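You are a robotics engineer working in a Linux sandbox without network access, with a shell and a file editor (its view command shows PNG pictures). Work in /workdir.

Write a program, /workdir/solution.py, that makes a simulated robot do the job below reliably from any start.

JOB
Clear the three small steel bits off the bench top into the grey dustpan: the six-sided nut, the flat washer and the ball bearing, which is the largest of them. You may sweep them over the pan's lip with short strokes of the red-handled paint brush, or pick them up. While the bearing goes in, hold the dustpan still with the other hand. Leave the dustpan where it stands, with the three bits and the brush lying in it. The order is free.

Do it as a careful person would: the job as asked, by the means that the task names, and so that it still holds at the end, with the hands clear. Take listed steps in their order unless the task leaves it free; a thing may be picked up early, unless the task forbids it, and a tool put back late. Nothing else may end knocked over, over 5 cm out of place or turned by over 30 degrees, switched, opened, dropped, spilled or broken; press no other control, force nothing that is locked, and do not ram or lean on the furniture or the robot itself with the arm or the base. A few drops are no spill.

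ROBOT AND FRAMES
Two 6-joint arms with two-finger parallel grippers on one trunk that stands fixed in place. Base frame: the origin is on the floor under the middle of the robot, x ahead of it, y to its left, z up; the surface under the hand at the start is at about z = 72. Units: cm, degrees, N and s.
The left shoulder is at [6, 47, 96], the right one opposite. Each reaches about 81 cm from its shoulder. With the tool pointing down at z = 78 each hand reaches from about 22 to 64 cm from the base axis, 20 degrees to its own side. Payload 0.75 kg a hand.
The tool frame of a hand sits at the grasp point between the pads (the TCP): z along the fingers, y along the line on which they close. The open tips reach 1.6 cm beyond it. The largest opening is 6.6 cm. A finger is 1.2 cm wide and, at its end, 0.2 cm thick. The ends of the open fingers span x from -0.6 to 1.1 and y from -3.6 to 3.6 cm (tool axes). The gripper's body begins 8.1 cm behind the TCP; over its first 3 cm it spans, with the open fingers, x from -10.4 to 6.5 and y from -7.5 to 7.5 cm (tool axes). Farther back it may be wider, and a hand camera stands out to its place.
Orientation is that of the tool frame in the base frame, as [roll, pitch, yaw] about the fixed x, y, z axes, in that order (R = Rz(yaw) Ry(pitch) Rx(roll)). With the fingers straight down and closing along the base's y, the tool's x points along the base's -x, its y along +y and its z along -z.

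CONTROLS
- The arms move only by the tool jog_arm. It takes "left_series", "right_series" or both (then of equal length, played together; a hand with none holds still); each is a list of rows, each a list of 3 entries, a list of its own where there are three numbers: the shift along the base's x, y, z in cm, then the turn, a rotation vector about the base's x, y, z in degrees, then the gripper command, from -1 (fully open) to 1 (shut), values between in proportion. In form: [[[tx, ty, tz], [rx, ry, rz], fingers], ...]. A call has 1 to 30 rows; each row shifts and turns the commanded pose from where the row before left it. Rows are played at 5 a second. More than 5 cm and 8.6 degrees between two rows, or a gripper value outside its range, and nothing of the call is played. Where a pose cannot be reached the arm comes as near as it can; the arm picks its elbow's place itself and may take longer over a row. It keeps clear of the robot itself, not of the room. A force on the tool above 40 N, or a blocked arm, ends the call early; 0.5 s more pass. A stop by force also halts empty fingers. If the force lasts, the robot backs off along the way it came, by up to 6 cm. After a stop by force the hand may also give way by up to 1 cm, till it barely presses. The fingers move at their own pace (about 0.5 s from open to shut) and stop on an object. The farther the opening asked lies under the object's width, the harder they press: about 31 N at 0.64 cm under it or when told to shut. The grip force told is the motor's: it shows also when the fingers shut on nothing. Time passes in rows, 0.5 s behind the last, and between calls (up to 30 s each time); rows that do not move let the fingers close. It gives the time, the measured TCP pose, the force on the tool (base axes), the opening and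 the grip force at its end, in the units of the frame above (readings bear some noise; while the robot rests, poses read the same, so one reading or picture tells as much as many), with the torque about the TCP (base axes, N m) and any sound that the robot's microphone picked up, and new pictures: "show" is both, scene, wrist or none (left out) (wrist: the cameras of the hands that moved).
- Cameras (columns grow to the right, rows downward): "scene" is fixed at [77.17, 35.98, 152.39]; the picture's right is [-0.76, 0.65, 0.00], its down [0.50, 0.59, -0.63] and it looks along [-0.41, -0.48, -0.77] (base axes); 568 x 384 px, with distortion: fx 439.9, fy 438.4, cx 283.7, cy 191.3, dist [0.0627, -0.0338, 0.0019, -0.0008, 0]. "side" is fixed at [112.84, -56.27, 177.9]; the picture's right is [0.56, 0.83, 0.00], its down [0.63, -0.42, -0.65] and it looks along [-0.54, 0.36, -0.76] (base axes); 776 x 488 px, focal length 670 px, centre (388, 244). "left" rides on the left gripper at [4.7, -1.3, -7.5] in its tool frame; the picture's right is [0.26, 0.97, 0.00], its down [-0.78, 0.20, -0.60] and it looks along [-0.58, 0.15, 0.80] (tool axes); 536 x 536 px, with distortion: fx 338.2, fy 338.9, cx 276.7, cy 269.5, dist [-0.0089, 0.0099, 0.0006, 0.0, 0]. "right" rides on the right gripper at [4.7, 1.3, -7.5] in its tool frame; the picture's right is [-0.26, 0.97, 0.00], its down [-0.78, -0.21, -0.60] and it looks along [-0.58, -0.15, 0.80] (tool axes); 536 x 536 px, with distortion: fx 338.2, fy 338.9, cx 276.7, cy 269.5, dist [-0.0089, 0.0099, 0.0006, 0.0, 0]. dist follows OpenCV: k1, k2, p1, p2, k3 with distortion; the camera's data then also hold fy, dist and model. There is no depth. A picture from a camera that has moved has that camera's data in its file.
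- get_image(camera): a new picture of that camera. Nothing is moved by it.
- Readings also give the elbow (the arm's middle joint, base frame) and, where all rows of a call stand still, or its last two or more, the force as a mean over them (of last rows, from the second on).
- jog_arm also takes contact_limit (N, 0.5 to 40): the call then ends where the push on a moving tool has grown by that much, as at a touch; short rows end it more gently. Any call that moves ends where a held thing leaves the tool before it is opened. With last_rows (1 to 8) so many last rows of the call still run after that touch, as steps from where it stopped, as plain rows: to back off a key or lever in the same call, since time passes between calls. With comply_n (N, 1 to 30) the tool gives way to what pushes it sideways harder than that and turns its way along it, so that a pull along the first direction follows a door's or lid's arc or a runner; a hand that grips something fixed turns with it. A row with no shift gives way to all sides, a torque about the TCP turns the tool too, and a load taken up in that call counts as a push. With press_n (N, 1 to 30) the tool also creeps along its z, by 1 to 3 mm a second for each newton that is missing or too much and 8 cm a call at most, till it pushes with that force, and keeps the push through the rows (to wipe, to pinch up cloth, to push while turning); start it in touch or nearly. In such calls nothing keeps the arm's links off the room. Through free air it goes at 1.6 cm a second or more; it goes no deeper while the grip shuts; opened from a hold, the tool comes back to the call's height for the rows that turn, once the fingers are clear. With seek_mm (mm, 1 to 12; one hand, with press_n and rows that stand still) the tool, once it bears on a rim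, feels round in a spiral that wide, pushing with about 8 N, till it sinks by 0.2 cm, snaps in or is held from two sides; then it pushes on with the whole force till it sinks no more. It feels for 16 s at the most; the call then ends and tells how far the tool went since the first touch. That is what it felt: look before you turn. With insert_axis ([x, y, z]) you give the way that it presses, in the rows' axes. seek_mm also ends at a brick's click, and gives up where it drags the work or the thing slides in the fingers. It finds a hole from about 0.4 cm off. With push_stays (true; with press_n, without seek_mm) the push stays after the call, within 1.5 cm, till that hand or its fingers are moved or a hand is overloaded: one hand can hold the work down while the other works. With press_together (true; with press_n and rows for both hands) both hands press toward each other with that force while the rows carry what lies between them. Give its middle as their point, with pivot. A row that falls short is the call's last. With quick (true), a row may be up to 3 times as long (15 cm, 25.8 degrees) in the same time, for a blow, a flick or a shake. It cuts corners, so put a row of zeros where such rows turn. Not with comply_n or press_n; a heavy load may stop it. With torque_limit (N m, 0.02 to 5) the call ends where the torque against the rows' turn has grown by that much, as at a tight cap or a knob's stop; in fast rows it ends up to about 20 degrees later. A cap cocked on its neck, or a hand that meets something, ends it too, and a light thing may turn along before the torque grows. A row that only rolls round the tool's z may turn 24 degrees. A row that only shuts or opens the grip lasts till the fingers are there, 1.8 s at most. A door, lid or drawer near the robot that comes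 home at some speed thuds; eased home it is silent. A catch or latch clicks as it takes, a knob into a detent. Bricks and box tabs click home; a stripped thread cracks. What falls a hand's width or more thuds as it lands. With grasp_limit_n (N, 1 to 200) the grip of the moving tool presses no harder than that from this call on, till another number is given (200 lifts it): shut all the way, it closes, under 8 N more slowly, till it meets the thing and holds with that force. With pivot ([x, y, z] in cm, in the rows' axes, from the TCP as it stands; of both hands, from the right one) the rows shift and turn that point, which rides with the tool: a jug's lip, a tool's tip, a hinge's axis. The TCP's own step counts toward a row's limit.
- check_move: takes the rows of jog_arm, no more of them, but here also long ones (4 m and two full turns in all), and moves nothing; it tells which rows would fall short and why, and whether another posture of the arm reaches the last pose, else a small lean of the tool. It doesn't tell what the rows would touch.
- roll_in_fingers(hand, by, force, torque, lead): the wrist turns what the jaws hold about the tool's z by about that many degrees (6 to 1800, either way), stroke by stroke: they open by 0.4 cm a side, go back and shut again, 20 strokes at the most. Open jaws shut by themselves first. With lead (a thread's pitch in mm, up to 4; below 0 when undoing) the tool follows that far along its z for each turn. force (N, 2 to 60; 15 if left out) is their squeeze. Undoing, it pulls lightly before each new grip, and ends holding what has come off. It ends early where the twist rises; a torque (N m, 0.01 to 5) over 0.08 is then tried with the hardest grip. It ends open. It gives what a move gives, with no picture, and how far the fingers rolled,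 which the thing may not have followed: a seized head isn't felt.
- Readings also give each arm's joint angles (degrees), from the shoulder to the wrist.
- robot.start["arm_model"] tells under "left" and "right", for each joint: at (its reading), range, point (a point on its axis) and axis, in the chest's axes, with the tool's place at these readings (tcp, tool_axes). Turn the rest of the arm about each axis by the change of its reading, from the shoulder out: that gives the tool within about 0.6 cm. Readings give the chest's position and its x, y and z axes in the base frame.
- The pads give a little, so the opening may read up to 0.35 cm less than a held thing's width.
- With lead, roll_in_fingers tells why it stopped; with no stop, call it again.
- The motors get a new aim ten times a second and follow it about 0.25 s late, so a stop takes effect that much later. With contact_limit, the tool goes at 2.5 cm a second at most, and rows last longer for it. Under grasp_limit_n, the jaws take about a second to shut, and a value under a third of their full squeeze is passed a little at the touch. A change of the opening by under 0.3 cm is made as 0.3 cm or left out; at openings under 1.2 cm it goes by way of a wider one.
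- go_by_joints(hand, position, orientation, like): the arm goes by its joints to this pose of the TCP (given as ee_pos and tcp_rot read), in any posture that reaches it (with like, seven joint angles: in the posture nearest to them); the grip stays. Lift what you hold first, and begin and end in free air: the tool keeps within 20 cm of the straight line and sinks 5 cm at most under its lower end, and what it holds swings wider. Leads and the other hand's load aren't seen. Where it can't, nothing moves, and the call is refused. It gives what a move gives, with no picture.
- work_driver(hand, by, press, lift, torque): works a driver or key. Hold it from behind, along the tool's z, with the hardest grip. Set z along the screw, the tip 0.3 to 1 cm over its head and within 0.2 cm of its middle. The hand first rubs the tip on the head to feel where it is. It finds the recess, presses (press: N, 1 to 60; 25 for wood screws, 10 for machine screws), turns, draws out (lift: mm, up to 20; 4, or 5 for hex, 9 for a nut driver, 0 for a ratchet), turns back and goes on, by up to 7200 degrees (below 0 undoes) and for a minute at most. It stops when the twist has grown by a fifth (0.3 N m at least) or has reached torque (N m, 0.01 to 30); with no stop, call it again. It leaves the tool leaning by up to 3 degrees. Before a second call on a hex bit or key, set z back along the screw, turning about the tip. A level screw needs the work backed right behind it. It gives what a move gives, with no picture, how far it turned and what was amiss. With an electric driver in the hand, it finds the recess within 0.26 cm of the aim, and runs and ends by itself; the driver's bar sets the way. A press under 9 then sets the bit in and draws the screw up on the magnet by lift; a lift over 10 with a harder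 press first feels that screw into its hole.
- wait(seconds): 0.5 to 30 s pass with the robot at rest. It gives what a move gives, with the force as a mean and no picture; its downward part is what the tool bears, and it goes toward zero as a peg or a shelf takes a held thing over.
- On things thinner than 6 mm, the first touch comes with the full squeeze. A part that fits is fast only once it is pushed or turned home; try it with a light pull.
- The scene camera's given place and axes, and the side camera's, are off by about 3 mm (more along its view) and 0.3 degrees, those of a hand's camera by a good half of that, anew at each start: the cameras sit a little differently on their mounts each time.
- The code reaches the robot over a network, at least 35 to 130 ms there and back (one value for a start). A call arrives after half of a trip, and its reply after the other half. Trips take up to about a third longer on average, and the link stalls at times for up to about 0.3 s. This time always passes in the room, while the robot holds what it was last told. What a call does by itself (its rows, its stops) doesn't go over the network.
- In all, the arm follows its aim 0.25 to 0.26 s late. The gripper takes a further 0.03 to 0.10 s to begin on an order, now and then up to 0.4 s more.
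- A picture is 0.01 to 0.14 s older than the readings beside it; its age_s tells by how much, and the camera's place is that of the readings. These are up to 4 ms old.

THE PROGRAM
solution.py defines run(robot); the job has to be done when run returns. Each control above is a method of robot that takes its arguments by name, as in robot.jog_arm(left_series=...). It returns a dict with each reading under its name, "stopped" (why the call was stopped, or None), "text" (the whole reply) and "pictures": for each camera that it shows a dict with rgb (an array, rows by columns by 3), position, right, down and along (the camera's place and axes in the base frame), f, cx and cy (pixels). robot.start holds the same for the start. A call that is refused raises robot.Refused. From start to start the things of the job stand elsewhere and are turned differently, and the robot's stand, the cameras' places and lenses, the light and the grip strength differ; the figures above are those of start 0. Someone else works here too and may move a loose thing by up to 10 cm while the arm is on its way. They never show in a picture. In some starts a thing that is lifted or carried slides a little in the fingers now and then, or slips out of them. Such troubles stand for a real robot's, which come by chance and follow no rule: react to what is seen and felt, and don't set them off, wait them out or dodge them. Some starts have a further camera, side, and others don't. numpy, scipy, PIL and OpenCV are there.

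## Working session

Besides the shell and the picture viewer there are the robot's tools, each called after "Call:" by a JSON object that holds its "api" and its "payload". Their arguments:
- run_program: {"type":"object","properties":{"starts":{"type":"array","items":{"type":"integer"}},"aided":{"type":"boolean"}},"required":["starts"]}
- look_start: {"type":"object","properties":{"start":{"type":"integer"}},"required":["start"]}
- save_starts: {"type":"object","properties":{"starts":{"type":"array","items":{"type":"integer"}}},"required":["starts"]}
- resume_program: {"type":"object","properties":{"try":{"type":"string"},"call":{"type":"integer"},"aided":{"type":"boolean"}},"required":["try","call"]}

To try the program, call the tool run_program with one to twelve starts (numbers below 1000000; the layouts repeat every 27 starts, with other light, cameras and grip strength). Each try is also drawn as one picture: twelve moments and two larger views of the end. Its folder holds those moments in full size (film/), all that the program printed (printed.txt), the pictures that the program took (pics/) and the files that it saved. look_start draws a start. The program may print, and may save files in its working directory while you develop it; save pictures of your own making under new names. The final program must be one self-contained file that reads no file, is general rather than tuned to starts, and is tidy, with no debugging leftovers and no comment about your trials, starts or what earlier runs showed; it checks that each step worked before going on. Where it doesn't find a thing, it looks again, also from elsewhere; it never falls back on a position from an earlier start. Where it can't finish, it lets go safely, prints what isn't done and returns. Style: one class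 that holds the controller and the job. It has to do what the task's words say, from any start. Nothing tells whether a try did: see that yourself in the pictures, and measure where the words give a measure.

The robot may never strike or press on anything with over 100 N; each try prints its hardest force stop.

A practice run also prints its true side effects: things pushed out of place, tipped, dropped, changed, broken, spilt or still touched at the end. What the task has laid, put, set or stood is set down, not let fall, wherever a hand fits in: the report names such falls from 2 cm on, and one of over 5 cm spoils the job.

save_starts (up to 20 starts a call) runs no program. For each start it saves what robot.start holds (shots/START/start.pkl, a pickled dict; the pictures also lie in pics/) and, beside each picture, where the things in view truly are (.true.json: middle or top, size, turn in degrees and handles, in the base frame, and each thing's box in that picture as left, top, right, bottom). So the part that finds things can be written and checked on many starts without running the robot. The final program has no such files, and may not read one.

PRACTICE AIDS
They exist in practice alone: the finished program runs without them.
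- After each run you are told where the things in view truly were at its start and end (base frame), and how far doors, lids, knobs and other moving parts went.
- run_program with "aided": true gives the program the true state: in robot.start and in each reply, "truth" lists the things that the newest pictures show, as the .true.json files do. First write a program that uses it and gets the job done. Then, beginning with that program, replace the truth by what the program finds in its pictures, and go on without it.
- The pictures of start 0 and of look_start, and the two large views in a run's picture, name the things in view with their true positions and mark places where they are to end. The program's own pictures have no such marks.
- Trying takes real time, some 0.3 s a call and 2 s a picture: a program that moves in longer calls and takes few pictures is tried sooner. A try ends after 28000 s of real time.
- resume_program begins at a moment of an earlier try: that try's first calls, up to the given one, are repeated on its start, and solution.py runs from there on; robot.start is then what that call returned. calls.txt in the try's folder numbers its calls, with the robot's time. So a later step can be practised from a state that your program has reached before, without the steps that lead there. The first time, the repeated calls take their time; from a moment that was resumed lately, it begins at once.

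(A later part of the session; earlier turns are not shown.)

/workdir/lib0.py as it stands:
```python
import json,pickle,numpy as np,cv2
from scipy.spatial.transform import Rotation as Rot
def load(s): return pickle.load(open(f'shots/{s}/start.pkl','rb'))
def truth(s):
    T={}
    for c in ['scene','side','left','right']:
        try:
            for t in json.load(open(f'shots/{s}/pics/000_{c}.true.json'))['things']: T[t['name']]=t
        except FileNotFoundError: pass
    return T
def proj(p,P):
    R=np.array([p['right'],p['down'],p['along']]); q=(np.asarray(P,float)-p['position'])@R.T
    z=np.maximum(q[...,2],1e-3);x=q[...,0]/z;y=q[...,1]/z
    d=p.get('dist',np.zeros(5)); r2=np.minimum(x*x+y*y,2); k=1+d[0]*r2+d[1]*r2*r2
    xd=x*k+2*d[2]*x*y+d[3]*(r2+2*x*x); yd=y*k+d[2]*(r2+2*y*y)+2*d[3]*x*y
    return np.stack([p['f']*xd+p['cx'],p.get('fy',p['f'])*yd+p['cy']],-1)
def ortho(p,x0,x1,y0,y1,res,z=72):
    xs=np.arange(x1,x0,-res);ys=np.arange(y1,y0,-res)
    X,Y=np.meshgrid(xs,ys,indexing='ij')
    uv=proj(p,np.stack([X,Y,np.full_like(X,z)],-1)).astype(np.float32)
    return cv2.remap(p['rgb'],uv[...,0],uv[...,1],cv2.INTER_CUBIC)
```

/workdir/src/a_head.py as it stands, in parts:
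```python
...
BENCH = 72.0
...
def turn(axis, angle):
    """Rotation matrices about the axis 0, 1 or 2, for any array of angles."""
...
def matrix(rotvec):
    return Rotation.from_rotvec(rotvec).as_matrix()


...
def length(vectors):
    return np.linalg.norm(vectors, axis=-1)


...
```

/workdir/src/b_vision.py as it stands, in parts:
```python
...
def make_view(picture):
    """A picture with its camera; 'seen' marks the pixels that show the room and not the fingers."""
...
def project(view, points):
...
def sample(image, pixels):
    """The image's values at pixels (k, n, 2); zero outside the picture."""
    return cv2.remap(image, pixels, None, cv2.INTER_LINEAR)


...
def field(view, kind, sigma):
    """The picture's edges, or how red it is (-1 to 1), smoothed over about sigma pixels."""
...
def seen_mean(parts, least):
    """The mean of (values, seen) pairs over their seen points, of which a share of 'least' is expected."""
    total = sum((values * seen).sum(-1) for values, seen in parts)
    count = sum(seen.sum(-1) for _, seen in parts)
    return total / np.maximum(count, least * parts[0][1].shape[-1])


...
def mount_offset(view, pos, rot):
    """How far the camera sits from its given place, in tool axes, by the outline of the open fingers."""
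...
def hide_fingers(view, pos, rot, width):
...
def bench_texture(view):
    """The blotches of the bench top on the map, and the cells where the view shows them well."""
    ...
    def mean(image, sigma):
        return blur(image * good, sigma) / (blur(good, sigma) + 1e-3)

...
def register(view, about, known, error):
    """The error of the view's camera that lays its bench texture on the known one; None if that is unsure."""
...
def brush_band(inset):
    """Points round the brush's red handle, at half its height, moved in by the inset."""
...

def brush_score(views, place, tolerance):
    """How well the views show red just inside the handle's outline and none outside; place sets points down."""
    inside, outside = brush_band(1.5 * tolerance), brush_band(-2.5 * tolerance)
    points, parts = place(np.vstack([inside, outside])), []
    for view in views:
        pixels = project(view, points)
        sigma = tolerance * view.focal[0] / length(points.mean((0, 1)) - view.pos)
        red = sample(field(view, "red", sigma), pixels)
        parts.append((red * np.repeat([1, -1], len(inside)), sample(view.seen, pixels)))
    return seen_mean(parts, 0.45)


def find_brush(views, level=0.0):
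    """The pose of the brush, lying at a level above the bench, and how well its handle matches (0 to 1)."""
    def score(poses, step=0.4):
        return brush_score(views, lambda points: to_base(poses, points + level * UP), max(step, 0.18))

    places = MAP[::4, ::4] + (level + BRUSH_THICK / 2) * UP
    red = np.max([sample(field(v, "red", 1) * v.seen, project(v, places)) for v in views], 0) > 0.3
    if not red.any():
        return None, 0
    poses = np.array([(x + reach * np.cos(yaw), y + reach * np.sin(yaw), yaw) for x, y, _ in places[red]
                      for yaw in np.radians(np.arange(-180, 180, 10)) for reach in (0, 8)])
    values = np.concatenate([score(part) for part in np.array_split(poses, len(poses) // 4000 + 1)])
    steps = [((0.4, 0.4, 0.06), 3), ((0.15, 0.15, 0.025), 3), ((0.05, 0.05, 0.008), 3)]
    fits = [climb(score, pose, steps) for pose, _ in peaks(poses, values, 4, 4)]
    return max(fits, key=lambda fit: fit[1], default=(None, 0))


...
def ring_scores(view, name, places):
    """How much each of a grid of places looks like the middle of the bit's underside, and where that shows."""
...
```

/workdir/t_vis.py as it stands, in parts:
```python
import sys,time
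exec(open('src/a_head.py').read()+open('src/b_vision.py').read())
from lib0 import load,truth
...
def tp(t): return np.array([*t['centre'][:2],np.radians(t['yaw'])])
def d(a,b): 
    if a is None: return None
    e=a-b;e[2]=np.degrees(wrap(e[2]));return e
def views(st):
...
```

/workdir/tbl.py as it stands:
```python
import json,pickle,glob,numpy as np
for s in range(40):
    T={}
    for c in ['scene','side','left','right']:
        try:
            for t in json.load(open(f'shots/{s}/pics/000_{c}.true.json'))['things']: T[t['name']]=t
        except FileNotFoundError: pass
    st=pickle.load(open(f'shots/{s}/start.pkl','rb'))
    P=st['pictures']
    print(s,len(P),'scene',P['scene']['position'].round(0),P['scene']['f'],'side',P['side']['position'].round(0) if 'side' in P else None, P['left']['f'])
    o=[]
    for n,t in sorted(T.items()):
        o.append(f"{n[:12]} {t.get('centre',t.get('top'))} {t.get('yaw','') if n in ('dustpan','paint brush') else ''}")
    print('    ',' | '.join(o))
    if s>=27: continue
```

```bash
cd /workdir && python3 -c "
from lib0 import *
import pprint
st=load(0);pprint.pprint(st['arm_model'],width=200,compact=True);print(st.keys())
for s in (0,1,2,3): print(load(s)['arm_model']['left']['point'][:2],load(s)['chest position'],load(s)['chest axes'])
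pprint.pprint(truth(0),width=200,compact=True)
"; python3 tbl.py 2>/dev/null | head -45
```

```text
{'left': {'at': [60.67, 18.03, 0.0, 65.92, 0.02, 96.81, 60.61],
          'axis': [[0.0, 0.0, -1.0], [0.8718, 0.4898, 0.0], [0.0, 0.0, 0.0], [0.8718, 0.4898, 0.0], [-0.4871, 0.867, -0.1055], [0.8718, 0.4898, -0.0004], [0.0067, -0.0113, 0.9999]],
          'point': [[6.0, 47.0, -4.8], [6.0, 47.0, 0.0], [6.0, 47.0, 0.0], [13.32, 33.97, 26.68], [23.06, 16.63, 28.79], [27.93, 7.96, 29.85], [27.86, 8.08, 19.38]],
          'range': [[-175.0, 175.0], [-104.0, 70.0], [0.0, 0.0], [2.0, 178.0], [-175.0, 175.0], [-105.0, 126.0], [-175.0, 175.0]],
          'slides': [False, False, False, False, False, False, False],
          'tcp': [27.81, 8.19, 9.88],
          'tool_axes': [[-1.0, 0.0004, 0.006], [0.0004, 0.9999, 0.0113], [-0.006, 0.0113, -0.9999]]},
 'right': {'at': [49.89, 5.01, 0.0, 80.37, -0.01, 95.25, 49.73],
           'axis': [[0.0, 0.0, 1.0], [-0.7648, 0.6443, 0.0], [0.0, 0.0, 0.0], [-0.7648, 0.6443, 0.0], [0.6422, 0.7623, 0.0806], [-0.7648, 0.6443, -0.0003], [-0.0069, -0.0086, -0.9999]],
           'point': [[6.0, -47.0, -4.81], [6.0, -47.0, 0.0], [6.0, -47.0, 0.0], [11.51, -40.46, 29.37], [24.35, -25.21, 30.98], [30.77, -17.59, 31.78], [30.7, -17.68, 21.31]],
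           'range': [[-175.0, 175.0], [-104.0, 70.0], [0.0, 0.0], [2.0, 178.0], [-175.0, 175.0], [-105.0, 126.0], [-175.0, 175.0]],
           'slides': [False, False, False, False, False, False, False],
           'tcp': [30.64, -17.76, 11.81],
           'tool_axes': [[-1.0, -0.0019, 0.0061], [-0.0019, 1.0, -0.0085], [-0.0061, -0.0086, -0.9999]]}}
dict_keys(['stopped', 'text', 'time_s', 'left_ee_pos', 'left_tcp_rot', 'left_wrist_force', 'left_wrist_torque', 'left_width', 'left_gripper_force', 'left_joint angles', 'left_elbow', 'right_ee_pos', 'right_tcp_rot', 'right_wrist_force', 'right_wrist_torque', 'right_width', 'right_gripper_force', 'right_joint angles', 'right_elbow', 'chest position', 'chest axes', 'pictures', 'arm_model'])
[[6.0, 47.0, -4.8], [6.0, 47.0, 0.0]] [0.01, -0.01, 95.98] [[1.0, -0.0002, 0.0], [0.0002, 1.0, 0.0], [0.0, 0.0, 1.0]]
[[6.0, 47.0, -4.8], [6.0, 47.0, 0.0]] [-0.0, -0.01, 96.0] [[1.0, 0.0, 0.0], [0.0, 1.0, 0.0], [0.0, 0.0, 1.0]]
[[6.0, 47.0, -4.8], [6.0, 47.0, 0.0]] [0.0, -0.01, 95.99] [[1.0, -0.0002, 0.0], [0.0002, 1.0, 0.0], [0.0, 0.0, 1.0]]
[[6.0, 47.0, -4.8], [6.0, 47.0, 0.0]] [-0.01, 0.01, 95.99] [[1.0, 0.0, 0.0], [0.0, 1.0, 0.0], [0.0, 0.0, 1.0]]
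{'dustpan': {'box': [208, 65, 425, 330],
             'centre': [51.1, -13.4, 75.2],
             'foot_top_z': [72.0, 78.4],
             'handles': [[62.9, -11.8, 76.9]],
             'name': 'dustpan',
             'size': [34.3, 24.5, 6.4],
             'tilt': 0,
             'yaw': -172.0},
 'nut': {'centre': [53.6, 11.4, 72.4], 'foot_top_z': [72.0, 72.8], 'name': 'nut', 'size': [1.9, 1.6, 0.8], 'tilt': 0, 'yaw': 135.0},
 'paint brush': {'box': [151, 205, 243, 321],
                 'centre': [54.0, -34.3, 72.8],
                 'foot_top_z': [72.0, 73.7],
                 'handles': [[60.4, -33.3, 72.8]],
                 'name': 'paint brush',
                 'size': [22.0, 5.1, 1.7],
                 'tilt': 0,
                 'yaw': -171.0},
 'spare bearing': {'box': [526, 137, 556, 168], 'centre': [46.3, 13.4, 72.5], 'foot_top_z': [72.0, 73.1], 'name': 'spare bearing', 'size': [3.5, 3.3, 1.1], 'tilt': 0, 'yaw': -131.0},
 'washer': {'centre': [61.5, 9.1, 72.1], 'foot_top_z': [72.0, 72.3], 'name': 'washer', 'size': [2.4, 2.4, 0.3], 'tilt': 0, 'yaw': -93.0}}
0 4 scene [ 77.  36. 152.] 439.9 side [113. -56. 178.] 338.2
     dustpan [51.1, -13.4, 75.2] -172.0 | nut [53.6, 11.4, 72.4]  | paint brush [54.0, -34.3, 72.8] -171.0 | spare bearin [46.3, 13.4, 72.5]  | washer [61.5, 9.1, 72.1] 
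1 4 scene [-24.  32. 151.] 506.6 side [ 68.  75. 135.] 338.2
     dustpan [36.9, 4.5, 75.2] 27.0 | nut [35.6, 40.7, 72.4]  | paint brush [49.2, -23.2, 72.8] 174.0 | spare bearin [37.7, 32.4, 72.5]  | washer [47.7, 40.6, 72.1] 
2 4 scene [ 93. -20. 160.] 427.7 side [ 92.  50. 189.] 338.2
     dustpan [48.3, -7.6, 75.2] 24.0 | nut [48.8, 27.3, 72.4]  | paint brush [50.3, -31.7, 72.8] -175.0 | spare bearin [47.4, 18.1, 72.5]  | washer [52.7, 24.5, 72.1] 
3 4 scene [106.   7. 160.] 446.2 side [ 72.  88. 186.] 338.2
     burnt copper [52.5, -34.1, 72.9]  | dustpan [40.4, 3.5, 75.2] 17.0 | nut [33.7, 26.5, 72.4]  | paint brush [63.9, -21.0, 72.8] -16.0 | spare bearin [30.8, 35.8, 72.5]  | washer [61.6, 30.8, 72.1] 
4 4 scene [118.  58. 169.] 506.6 side [103. -45. 148.] 338.2
     dustpan [40.3, -7.5, 75.2] 6.0 | nut [29.0, 11.6, 72.4]  | paint brush [56.3, -36.5, 72.8] 165.0 | spare bearin [32.9, 24.5, 72.5]  | washer [51.5, 21.6, 72.1] 
5 4 scene [112. -49. 176.] 506.2 side [100.  16. 153.] 338.2
     dustpan [36.1, -3.3, 75.2] 79.0 | nut [46.6, 19.2, 72.4]  | paint brush [61.1, -14.3, 72.8] -100.0 | spare bearin [26.4, 28.0, 72.5]  | washer [52.6, 19.7, 72.1] 
6 4 scene [ 74.  73. 144.] 506.6 side [ 90.  20. 169.] 338.2
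     dustpan [51.6, 1.8, 75.2] 12.0 | nut [28.7, 21.9, 72.4]  | paint brush [60.7, -23.0, 72.8] 170.0 | spare bearin [39.4, 32.8, 72.5]  | washer [47.6, 26.0, 72.1] 
7 4 scene [ 96.  26. 157.] 495.3 side [ 35.  65. 157.] 338.2
     dustpan [42.3, -3.9, 75.2] 19.0 | nut [52.4, 19.2, 72.4]  | paint brush [53.3, -29.4, 72.8] -16.0 | spare bearin [33.5, 31.3, 72.5]  | tape drawer [46.0, 15.6, 58.6]  | washer [53.1, 23.2, 72.1] 
8 4 scene [107.  46. 137.] 503.3 side [ 80. -52. 137.] 338.2
     dustpan [51.1, 11.5, 75.2] -5.0 | nut [44.8, 27.8, 72.4]  | paint brush [43.7, -11.6, 72.8] 176.0 | spare bearin [42.5, 34.6, 72.5]  | washer [52.8, 39.6, 72.1] 
9 4 scene [ 88.  49. 153.] 500.0 side [101. -27. 153.] 338.2
     dustpan [45.9, -0.3, 75.2] 172.0 | nut [35.4, 24.5, 72.4]  | paint brush [53.2, -28.7, 72.8] 10.0 | spare bearin [38.3, 34.7, 72.5]  | washer [45.5, 27.5, 72.1] 
10 4 scene [105.  -1. 149.] 440.5 side [-46.  48. 171.] 338.2
     burnt copper [52.5, -34.1, 72.9]  | dustpan [51.2, 6.9, 75.2] 7.0 | nut [38.6, 36.2, 72.4]  | paint brush [55.3, -19.1, 72.8] -179.0 | spare bearin [29.6, 31.0, 72.5]  | washer [35.1, 26.3, 72.1] 
11 4 scene [ 83.  97. 167.] 506.6 side [113.  31. 143.] 338.2
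     dustpan [53.0, 6.4, 75.2] 169.0 | nut [59.3, 24.4, 72.4]  | paint brush [65.0, -18.9, 72.8] -177.0 | spare bearin [29.3, 24.3, 72.5]  | washer [56.8, 26.0, 72.1] 
12 4 scene [109.  34. 143.] 477.2 side [ 94. -46. 143.] 338.2
     burnt copper [52.5, -41.2, 72.9]  | dustpan [55.6, 0.8, 75.2] 147.0 | nut [32.0, 18.9, 72.4]  | paint brush [52.0, -22.5, 72.8] 0.0 | spare bearin [31.2, 36.1, 72.5]  | taped screwd [70.6, 53.2, 72.9]  | washer [61.3, 25.2, 72.1] 
13 4 scene [ 89.  76. 144.] 506.6 side [ 23. 110. 172.] 338.2
     burnt copper [52.5, -34.1, 72.9]  | dustpan [54.4, 7.6, 75.2] 18.0 | nut [38.5, 38.8, 72.4]  | paint brush [64.2, -20.6, 72.8] 152.0 | spare bearin [38.4, 44.9, 72.5]  | tape drawer [41.0, 15.6, 58.6]  | washer [48.5, 31.1, 72.1] 
14 4 scene [ 90.   5. 156.] 460.1 side [-15.  44. 156.] 338.2
     burnt copper [48.6, -40.6, 72.9]  | copper scrap [50.5, -39.2, 73.7]  | dustpan [40.3, 2.6, 75.2] -173.0 | nut [38.6, 23.9, 72.4]  | paint brush [43.7, -21.5, 72.8] 21.0 | spare bearin [23.4, 22.9, 72.5]  | taped screwd [65.6, 53.2, 72.9]  | washer [46.2, 25.4, 72.1] 
15 4 scene [ 87.   3. 162.] 474.4 side [-21.  44. 140.] 338.2
     dustpan [36.2, -3.6, 75.2] -4.0 | nut [33.9, 22.3, 72.4]  | paint brush [50.1, -24.9, 72.8] -11.0 | spare bearin [38.0, 12.8, 72.5]  | washer [42.0, 24.3, 72.1] 
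16 4 scene [110.  -6. 148.] 505.7 side [ 88.  64. 148.] 338.2
     dustpan [59.9, 11.6, 75.2] 172.0 | nut [37.1, 38.1, 72.4]  | paint brush [49.3, -12.4, 72.8] -16.0 | spare bearin [41.9, 40.9, 72.5]  | taped screwd [75.6, 58.2, 72.9]  | washer [49.1, 47.8, 72.1] 
17 4 scene [ 87.  15. 161.] 484.3 side [ -6.  34. 161.] 338.2
     dustpan [45.6, 4.7, 75.2] 11.0 | nut [32.1, 25.4, 72.4]  | paint brush [38.7, -21.9, 72.8] -9.0 | spare bearin [37.6, 38.4, 72.5]  | washer [54.8, 21.6, 72.1] 
18 4 scene [ 91. -39. 148.] 385.3 side [ 65.  58. 148.] 338.2
     dustpan [43.6, -2.0, 75.2] -87.0 | nut [48.7, 25.1, 72.4]  | paint brush [48.7, -28.0, 72.8] -3.0 | spare bearin [23.5, 23.2, 72.5]  | washer [40.9, 23.9, 72.1] 
19 4 scene [ 61.  45. 162.] 473.8 side [-14.  32. 160.] 338.2
     dustpan [47.4, -5.4, 75.2] -172.0 | nut [22.1, 24.3, 72.4]  | paint brush [41.3, -26.0, 72.8] 0.0 | spare bearin [28.5, 30.0, 72.5]  | washer [44.8, 14.5, 72.1] 
20 4 scene [ 88.   1. 156.] 487.5 side [129.  44. 211.] 338.2
     dustpan [37.0, -6.1, 75.2] 90.0 | nut [32.0, 20.9, 72.4]  | paint brush [38.3, -28.7, 72.8] -179.0 | spare bearin [32.3, 30.1, 72.5]  | taped screwd [70.6, 53.2, 72.9]  | washer [46.3, 29.5, 72.1] 
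21 4 scene [115.  57. 154.] 506.6 side [ 97. -15. 145.] 338.2
     dustpan [38.5, -0.8, 75.2] -169.0 | nut [34.2, 17.2, 72.4]  | paint brush [43.1, -26.4, 72.8] 172.0 | spare bearin [24.4, 23.9, 72.5]  | washer [44.7, 23.4, 72.1] 
22 4 scene [100. -35. 143.] 412.0 side [109.  56. 174.] 338.2
```

```bash
cd /workdir && cat > cacheviews.py <<'E'
from t_vis import *
import pickle
out={}
for s in range(40):
    V,o=views(load(s))
    out[s]={k:(v.pos,v.axes,(v.seen>0.5)) for k,v in V.items()}
    for k in out[s]: out[s][k]=out[s][k][:2]+(np.packbits(out[s][k][2]),)
pickle.dump(out,open('views.pkl','wb'))
E
time python3 cacheviews.py
cat >> t_vis.py <<'E'
import pickle as _p
_C=None
def cviews(s):
    global _C
    if _C is None: _C=_p.load(open('views.pkl','rb'))
    st=load(s);V={}
    for k,(pos,axes,seen) in _C[s].items():
        v=make_view(st['pictures'][k]);v.pos=pos;v.axes=axes;v.seen=np.unpackbits(seen)[:v.seen.size].reshape(v.seen.shape).astype(np.float32);V[k]=v
    return V
E
```

```text
real	0m49.106s
user	0m50.547s
sys	0m0.762s
```

```bash
cd /workdir && python3 - <<'E'
s=open('src/b_vision.py').read()
a=s.index('def brush_score');b=s.index('def find_brush')
s=s[:a]+'''def brush_score(views, place, tolerance):
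    """How well the views show red just inside the handle's outline and none outside; place sets points down."""
    inside, parts = place(brush_band(1.5 * tolerance)), []
    for view in views:
        pixel = length(inside.mean((0, 1)) - view.pos) / view.focal[0]
        pixels = project(view, np.concatenate([inside, place(brush_band(-2.2 * tolerance - 2.5 * pixel))], 1))
        red = sample(field(view, "red", tolerance / pixel), pixels)
        parts.append((red * np.repeat([1, -1], inside.shape[1]), sample(view.seen, pixels)))
    return seen_mean(parts, 0.45)


'''+s[b:]
open('src/b_vision.py','w').write(s)
E
cat > t_brush.py <<'E'
from t_vis import *
for s in range(40):
    V=cviews(s);T=truth(s);o='';t0=time.time()
    for W in (list(V.values()),[V['scene']]):
        b,sb=find_brush(W)
        o+=f"| br {d(b,tp(T['paint brush']))} {sb:.2f} "
    print(s,o,f'{time.time()-t0:.1f}')
E
python3 t_brush.py
```

```text
0 | br [0.7 0.1 0. ] 0.91 | br [0.7 0.2 0. ] 0.96  0.5
1 | br [ 0.6  0.5 -0. ] 0.78 | br [0.5 0.5 0.4] 0.94  0.6
2 | br [ 1.  -0.1  0.6] 0.94 | br [ 1.  -0.1  0.4] 0.90  0.5
3 | br [-1.5  0.2 -0.6] 0.87 | br [15.2 76.7 45.1] 0.67  0.5
4 | br [-0.  -1.  -0.1] 0.84 | br [ 0.  -0.9  0.8] 0.81  0.6
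5 | br [-0.9  0.1  0. ] 0.90 | br [-0.9  0.2 -1. ] 0.94  0.5
6 | br [ 0.3 -1.3  0. ] 0.82 | br [ 0.3 -1.1  0.5] 0.60  0.5
7 | br [-0.8  0.2  1.1] 0.66 | br [-0.7  0.2  0.7] 0.93  0.5
8 | br [-0.5  0.4  0. ] 0.82 | br [-0.5  0.6 -0.4] 0.86  0.5
9 | br [-0.8  0.   0. ] 0.89 | br [-0.9  0.1  0.5] 0.87  0.5
10 | br [0.4 0.2 0.9] 0.81 | br [ 0.4  0.2 -0. ] 0.88  0.5
11 | br [ 0.4 -0.9  0.4] 0.88 | br [ 0.5 -0.8  0.4] 0.79  0.5
12 | br [-0.7 -1.   0.5] 0.91 | br [-0.9 -1.   0. ] 0.91  0.6
13 | br [ 0.6 -0.5 -0.5] 0.85 | br [ 0.5 -0.4 -0.5] 0.74  0.5
14 | br [ 0.  -0.2 -0.5] 0.91 | br [-0.1 -0.3 -0.5] 0.93  0.5
15 | br [-0.9  0.2  1. ] 0.87 | br [-1.1  0.2  0.5] 0.91  0.5
16 | br [-0.2  0.6 -0.1] 0.83 | br [-0.4  0.5 -0.6] 0.93  0.5
17 | br [-0.5 -0.  -0. ] 0.96 | br [-0.6 -0.1 -0.5] 0.97  0.6
18 | br [-0.7  0.  -0.4] 0.87 | br [-0.8 -0.   0. ] 0.97  0.5
19 | br [ 0.3 -0.2  0.5] 0.95 | br [ 0.2 -0.2  0.1] 0.92  0.5
20 | br [0.4 0.6 0.9] 0.93 | br [0.5 0.6 0.9] 0.91  0.4
21 | br [0.  0.5 0.5] 0.85 | br [0.3 0.6 0.5] 0.77  0.5
22 | br [-0.9  0.1 -0.5] 0.93 | br [-0.9  0.1  0. ] 0.99  0.5
23 | br [ 0.1 -1.1 -0.5] 0.90 | br [-0.  -1.5 -0.1] 0.92  0.6
24 | br [-0.8  0.   0. ] 0.91 | br [-1. -0.  0.] 0.96  0.5
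25 | br [-0.4 -1.9 -0. ] 0.89 | br [-0.5 -1.9  0.5] 0.87  0.6
26 | br [ 0.4 -0.9  0. ] 0.90 | br [ 0.4 -0.9  0. ] 0.94  0.5
27 | br [-0.2  0.1 -0.4] 0.64 | br [-0.4 -0.2 -0.5] 0.93  0.5
28 | br [ 0.9 -1.4  0. ] 0.64 | br [ 1.3 -1.5  1.9] 0.67  0.5
29 | br [ 0.7 -0.1  1. ] 0.81 | br [ 0.7 -0.1  0.1] 0.94  0.5
30 | br [-0.4 -0.1  0.4] 0.82 | br [-0.5 -0.   0.4] 0.82  0.6
31 | br [ 0.5  0.9 -0.1] 0.83 | br [ 0.8  0.9 -0.5] 0.67  0.5
32 | br [0.3 0.7 0. ] 0.91 | br [ 0.2  0.5 -1.4] 0.97  0.5
33 | br [0.3 0.1 0. ] 0.91 | br [0.1 0.2 0. ] 0.96  0.4
34 | br [-0.2  0.6 -2. ] 0.82 | br [-0.1  0.7 -1.6] 0.79  0.5
35 | br [ 0.1 -1.  -0. ] 0.77 | br [ 0.1 -0.8  0.6] 0.69  0.6
36 | br [-0.9  0.2  0. ] 0.91 | br [-1.   0.2  0.5] 0.97  0.5
37 | br [-0.   0.4 -0.4] 0.78 | br [0.  0.5 0.9] 0.62  0.5
38 | br [ 1. -0. -0.] 0.82 | br [ 1.2  0.  -0.5] 0.62  0.4
39 | br [-0.6  0.1  0.9] 0.84 | br [-0.8  0.1  0. ] 0.94  0.6
```

```bash
cd /workdir && cat > t_ring.py <<'E'
from t_vis import *
N={'bearing':'spare bearing','washer':'washer','nut':'nut'}
c=0.1
P=np.stack(np.meshgrid(np.arange(16,74,c),np.arange(-5,58,c),[BENCH],indexing='ij'),-1)[:,:,0]
for s in range(int(sys.argv[1]),int(sys.argv[2])):
    V=cviews(s);T=truth(s);t0=time.time()
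    o=''
    for n in N:
        if N[n] not in T: o+=' |none';continue
        t=np.array(T[N[n]]['centre'][:2]);near=length(P[...,:2]-t)<1.8
        others=np.zeros(P.shape[:2],bool)
        for m in N:
            if N[m] in T: others|=length(P[...,:2]-T[N[m]]['centre'][:2])<2.2
        o+=f' |{n[0]}';tot=0;cnt=0
        for k in ('scene','side','left'):
            sc,seen=ring_scores(V[k],n,P);tot=tot+sc*seen;cnt=cnt+seen
            o+=' %2d/%2d'%(100*sc[near].max(),100*sc[~others].max()) if seen[near].mean()>0.9 else ' --/%2d'%(100*sc[~others].max())
        sc=tot/np.maximum(cnt,1.5)
        o+=' =%2d/%2d/%2d'%(100*sc[near].max(),100*sc[others&~near].max(),100*sc[~others].max())
    print(s,o,f'{time.time()-t0:.1f}')
E
python3 t_ring.py 0 27
```

```text
0  |b 72/23 72/33 63/23 =66/20/22 |w 90/30 80/52 72/41 =79/40/34 |n 80/29 83/57 69/61 =73/18/43 2.3
1  |b 68/33 80/26 84/26 =73/23/22 |w 53/45 86/40 78/35 =69/44/31 |n 58/58 85/44 72/57 =70/27/37 2.3
2  |b 66/31 62/30 67/25 =64/31/19 |w 66/61 67/35 75/42 =68/44/33 |n 73/54 65/44 65/60 =67/15/35 2.2
3  |b 66/34 63/29 80/34 =68/24/21 |w 83/56 79/40 65/48 =72/50/30 |n 76/63 67/58 78/65 =73/11/52 2.2
4  |b 63/25 49/31 75/25 =62/24/21 |w 55/34 61/43 73/39 =63/34/29 |n 60/44 53/44 71/58 =60/ 9/28 2.2
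5  |b 56/48 73/29 83/27 =71/24/32 |w 69/54 89/28 73/37 =75/47/36 |n 72/62 84/30 75/58 =71/14/31 2.2
6  |b 86/25 66/31 72/24 =72/24/21 |w 87/39 83/53 81/37 =83/51/25 |n 83/40 76/63 84/63 =77/16/34 2.2
7  |b 69/23 81/27 74/27 =69/33/18 |w 83/33 75/47 69/37 =75/42/29 |n 71/39 54/70 59/54 =60/25/35 2.3
8  |b 84/34 69/40 65/34 =66/15/26 |w 83/49 73/43 79/45 =67/28/29 |n 84/55 67/62 75/62 =73/11/33 2.3
9  |b 75/27 73/35 78/28 =73/24/23 |w 86/26 82/49 82/40 =83/49/32 |n 77/34 66/50 68/62 =68/19/40 2.3
10  |b 58/32 66/27 --/29 =57/22/17 |w 63/56 74/36 77/48 =69/36/28 |n 74/68 56/55 82/55 =70/14/36 2.3
11  |b 57/27 75/27 --/33 =66/28/22 |w 83/38 87/42 76/52 =81/42/34 |n 60/56 84/58 58/61 =65/22/30 2.3
12  |b 75/26 50/48 --/26 =61/24/32 |w 75/34 67/47 82/31 =74/39/31 |n 72/50 53/46 --/48 =63/17/33 2.3
13  |b 85/25 73/29 70/31 =74/23/23 |w 81/42 74/51 75/44 =75/42/31 |n 77/54 61/55 70/60 =69/18/51 2.3
14  |b 82/28 63/30 --/31 =69/24/19 |w 80/54 66/47 84/51 =75/44/31 |n 68/70 65/51 64/53 =63/17/36 2.5
15  |b 70/31 75/25 73/31 =70/22/23 |w 82/38 59/30 83/37 =74/39/30 |n 78/41 65/44 79/51 =73/22/41 2.4
16  |b 73/28 79/26 67/34 =71/24/20 |w 83/48 87/30 81/41 =83/48/24 |n 70/53 67/42 --/61 =67/15/46 2.4
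17  |b 73/27 74/34 77/36 =72/28/24 |w 79/69 67/36 --/38 =73/43/29 |n 79/62 62/49 --/51 =68/20/35 2.5
18  |b 59/53 70/24 --/30 =61/30/35 |w 68/54 81/34 80/46 =74/42/36 |n 74/60 84/43 79/56 =77/12/30 2.4
19  |b 77/25 78/27 78/25 =77/25/19 |w 90/27 58/36 80/38 =73/36/26 |n 76/53 29/43 --/56 =52/23/42 2.4
20  |b 81/25 59/31 --/29 =67/34/21 |w 79/31 55/31 83/36 =67/59/29 |n 67/37 40/50 --/47 =53/15/44 2.4
21  |b 56/28 80/27 81/31 =72/28/22 |w 74/32 82/43 78/38 =77/39/29 |n 57/51 74/51 73/60 =68/ 9/32 2.4
22  |b 67/43 63/29 83/36 =67/24/29 |w 80/63 74/34 79/41 =74/37/34 |n 74/58 57/42 66/63 =59/10/28 2.5
23  |b 70/24 56/39 --/29 =60/20/19 |w 76/38 54/36 88/46 =71/35/23 |n 48/45 62/51 --/45 =52/18/30 2.5
24  |b 55/25 87/23 76/27 =71/19/18 |w 80/38 89/27 80/37 =82/39/23 |n 70/53 83/42 65/59 =69/15/29 2.5
25  |b 67/26 63/43 64/29 =63/27/29 |w 80/34 73/50 77/34 =75/43/38 |n 76/33 77/57 61/57 =71/14/31 2.4
26  |b 74/37 77/32 79/31 =74/30/25 |w 78/57 87/37 82/42 =82/54/31 |n 70/60 55/53 61/56 =59/19/32 2.2
```

```bash
cd /workdir
cat > src/c_arm.py <<'E'

# ---------------------------------------------------------------- the arms

UPPER_ARM, FOREARM, WRIST_TO_TCP = 30.6, 30.0, 20.0
JOINT_LOW = np.radians([-175, -90, 6, -170, 5, -173])
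JOINT_HIGH = np.radians([175, 81, 160, 170, 124, 173])


def joints_for(shoulder, pos, rot):
    """Waist, shoulder, elbow and wrist angles for poses; the arm is stretched toward those out of reach."""
    x, y, z = np.moveaxis(pos - WRIST_TO_TCP * rot[..., 2] - shoulder, -1, 0)
    bend = np.arccos(np.clip((x * x + y * y + z * z - UPPER_ARM ** 2 - FOREARM ** 2) / (2 * UPPER_ARM * FOREARM), -1, 1))
    lean = np.arctan2(np.hypot(x, y), z) - np.arctan2(FOREARM * np.sin(bend), UPPER_ARM + FOREARM * np.cos(bend))
    waist = np.arctan2(y, x)
    m = np.swapaxes(turn(2, waist) @ turn(1, lean + bend), -1, -2) @ rot
    wrist = (np.arctan2(m[..., 1, 2], m[..., 0, 2]), np.arccos(np.clip(m[..., 2, 2], -1, 1)),
             np.arctan2(m[..., 2, 1], -m[..., 2, 0]))
    return np.stack([waist, lean, bend, *wrist], -1)


def chain(shoulder, joints):
    """The elbow, the wrist, the TCP and the tool's rotation at the joint angles."""
    q = np.moveaxis(joints, -1, 0)
    upper = turn(2, q[0]) @ turn(1, q[1])
    fore = upper @ turn(1, q[2])
    rot = fore @ turn(2, q[3]) @ turn(1, q[4]) @ turn(2, q[5])
    elbow = shoulder + UPPER_ARM * upper[..., 2]
    wrist = elbow + FOREARM * fore[..., 2]
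    return elbow, wrist, wrist + WRIST_TO_TCP * rot[..., 2], rot
E
cat > t_err.py <<'E'
from t_vis import *
exec(open('src/c_arm.py').read())
import pickle
SH={'left':np.array([6,47,96.]),'right':np.array([6,-47,96.])}
def pose(r,h): return np.array(r[h+'_ee_pos']),Rotation.from_euler('xyz',r[h+'_tcp_rot'],degrees=True).as_matrix()
for run in ('003_start4','004_start2'):
    L=pickle.load(open(f'runs/{run}/log.pkl','rb'))
    st=L[0][1];known=bench_texture(make_view(st['pictures']['scene']));M={}
    for e in L:
        r=e[1]
        for h in SH:
            if h in (r.get('pictures') or {}) and h+'_ee_pos' in r:
                pos,rot=pose(r,h);v=make_view(r['pictures'][h])
                if h not in M: M[h]=mount_offset(v,pos,rot)[0]
                v.pos=v.pos+rot@M[h];hide_fingers(v,pos,rot,r[h+'_width'])
                err=register(v,pos,known,np.zeros(6))
                q=joints_for(SH[h],pos,rot)
                if err is None: print(e[0],h,pos,'none');continue
                qt=joints_for(SH[h],pos+err[:3],matrix(err[3:])@rot)
                print(e[0],h,pos,np.degrees(q).round(),'|',err[:3],np.degrees(err[3:]),'|',np.degrees(qt-q), np.degrees(q)-np.array(r[h+'_joint angles'])[[0,1,3,4,5,6]])
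E
python3 t_err.py
```

```text
start left [ 32.4  14.3 103.1] [-51.  24.  68.  -0.  89. -51.] | [-0.2 -0.7 -0.2] [ 2.9 -1.   0. ] | [-2.   2.1 -2.5  2.5  2.2 -2. ] [-102.    11.3  -11.3   -0.1    0.  -101.8]
start right [ 33.  -12.8 104.1] [52. 27. 62.  0. 92. 52.] | [-0.1 -1.3  0.2] [-1.7  1.2 -0.7] | [-0.9 -0.8  0.8 -0.1  2.1 -0.1] [  0.   11.3 -11.3  -0.1  -0.1   0. ]
a left [51.  21.7 92.1] [-29.  46.  53.  -0.  80. -29.] | [-0.3 -0.6  0. ] [ 2.6  0.3 -0.4] | [-1.6  1.5 -2.5  2.1  2.7 -1.5] [-58.6  11.1 -11.2  -0.4  -0.1 -58.9]
b left [51.3 21.5 85.6] [-29.  50.  59.  -0.  70. -29.] | [-0.3 -0.6 -0. ] [ 2.4  0.4 -0.6] | [-1.5  1.2 -2.1  2.   2.5 -1.4] [-58.6  11.2 -11.1  -0.4  -0.1 -58.6]
c left [51.3 21.7 80.5] [-29.  54.  62.  -0.  63. -29.] | [-0.4 -0.7 -0.1] [ 2.7  0.2 -1. ] | [-1.7  1.1 -2.   2.5  2.4 -1.8] [-58.2  11.2 -11.1  -0.6  -0.  -58.2]
d left [51.3 21.7 77.5] none
e left [51.  22.  75.6] none
z left [51.1 21.9 75. ] none
z left [51.  21.9 74.1] none
z left [51.1 21.9 73.8] none
z left [51.1 21.9 73.8] none
close left [51.1 20.6 73.7] none
up left [50.8 20.8 77.4] none
down left [51.4 20.5 75.7] none
open left [51.4 20.4 75.5] none
up left [50.9 20.8 85.2] [-30.  51.  59.  -1.  70. -29.] | [-0.3 -0.6 -0.1] [ 2.5  0.4 -0.7] | [-1.5  1.3 -2.2  2.1  2.4 -1.5] [-59.8  11.2 -11.2  -2.2  -0.  -58.1]
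turn left [51.1 20.5 86.7] [-29.  51.  56.  -3.  73.  17.] | [-0.4 -0.7 -0.2] [ 2.6  0.3 -0.6] | [-1.7  1.4 -2.3  2.2  2.4 -1.8] [-58.6  11.2 -11.2  -6.2  -0.   33.4]
tilt left [59.2 12.9 86.9] [-30.  58.  46. -11.  53.  21.] | [-0.6 -0.9 -0.3] [ 2.6  0.6 -0.8] | [-1.6  1.4 -2.7  2.9  2.8 -2.1] [-59.6  11.2 -11.1 -23.   -0.   41.6]
tilt2 left [59.5 12.5 83.5] [-30.  61.  47. -13.  47.  22.] | [-0.6 -0.9 -0.3] [ 2.4  0.7 -1.1] | [-1.5  1.5 -3.   2.9  3.1 -2.1] [-59.8  11.1 -11.1 -25.   -0.1  44.2]
start left [ 31.1  17.1 106.4] [-50.  18.  70.   0.  93. -50.] | [ 0.5 -0.5  0.2] [-1.8  0.9  3.2] | [ 1.   0.9 -1.5 -1.8 -0.3 -2.3] [-100.    11.2  -11.2    0.1   -0.1 -100. ]
start right [ 28.3  -6.6 105. ] [61. 33. 51. -0. 97. 61.] | [ 0.  -0.   0.4] [ 3.8  3.9 -1.1] | [-2.3 -1.1  1.1  5.3 -1.3 -0.8] [ -0.   11.2 -11.2   0.   -0.    0.1]
g1 left [46.6  3.4 87.5] [-47.  77.   5.   0.  98. -47.] | [ 0.2 -0.7  0. ] [-1.4 -1.4  2.1] | [-0.4  0.  -0.1  0.1 -1.9 -2.4] [-94.2  10.1  -9.1   0.2  -1.1 -93.7]
g0.6 left [46.3  3.5 85.7] [-47.  78.   5.  -0.  98. -47.] | [-0.4 -0.8 -1. ] [ 0.8 -1.8  1.2] | [-1.5  1.  -0.1  1.9 -1.4 -2.5] [-94.2  11.1 -11.1  -0.2  -0.1 -93.6]
g0.3 left [46.5  3.4 87.3] [-47.  78.   3.  -0.  99. -47.] | [ 0.5 -0.6 -0.2] [-1.1  0.3  2.8] | [ 0.3  1.8 -3.1 -1.   0.7 -2.7] [-94.2  10.9 -10.7  -0.2  -0.3 -93.6]
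g0 left [46.5  3.4 87.3] [-47.  78.   2.  -0. 100. -47.] | [ 0.6 -0.5 -0.1] [-1.7  0.5  2.9] | [ 0.6  0.9 -1.6 -1.5 -0.3 -2.6] [-94.2  11.5 -11.9  -0.2   0.4 -93.6]
g-0.3 left [46.4  3.5 86.2] [-47.  78.   5.  -0.  98. -47.] | [ 0.6 -0.5 -0.1] [-1.7  0.5  3. ] | [ 0.6  2.4 -4.5 -1.5  1.2 -2.6] [-94.2  10.2  -9.2  -0.2  -1.  -93.6]
g-0.6 left [46.5  3.3 87.4] [-47.  78.   1.  -0. 100. -47.] | [ 0.6 -0.5 -0.1] [-1.5  0.8  2.9] | [ 0.6  1.  -1.4 -1.6 -0.1 -2.6] [-94.2  11.5 -12.   -0.2   0.4 -93.6]
g-1 left [46.5  3.4 87.3] [-47.  78.   3.  -0. 100. -47.] | [ 0.7 -0.6 -0. ] [-1.7  0.6  2.9] | [ 0.6  1.4 -2.5 -1.6  0.3 -2.6] [-94.2  10.5  -9.8  -0.2  -0.8 -93.6]
```

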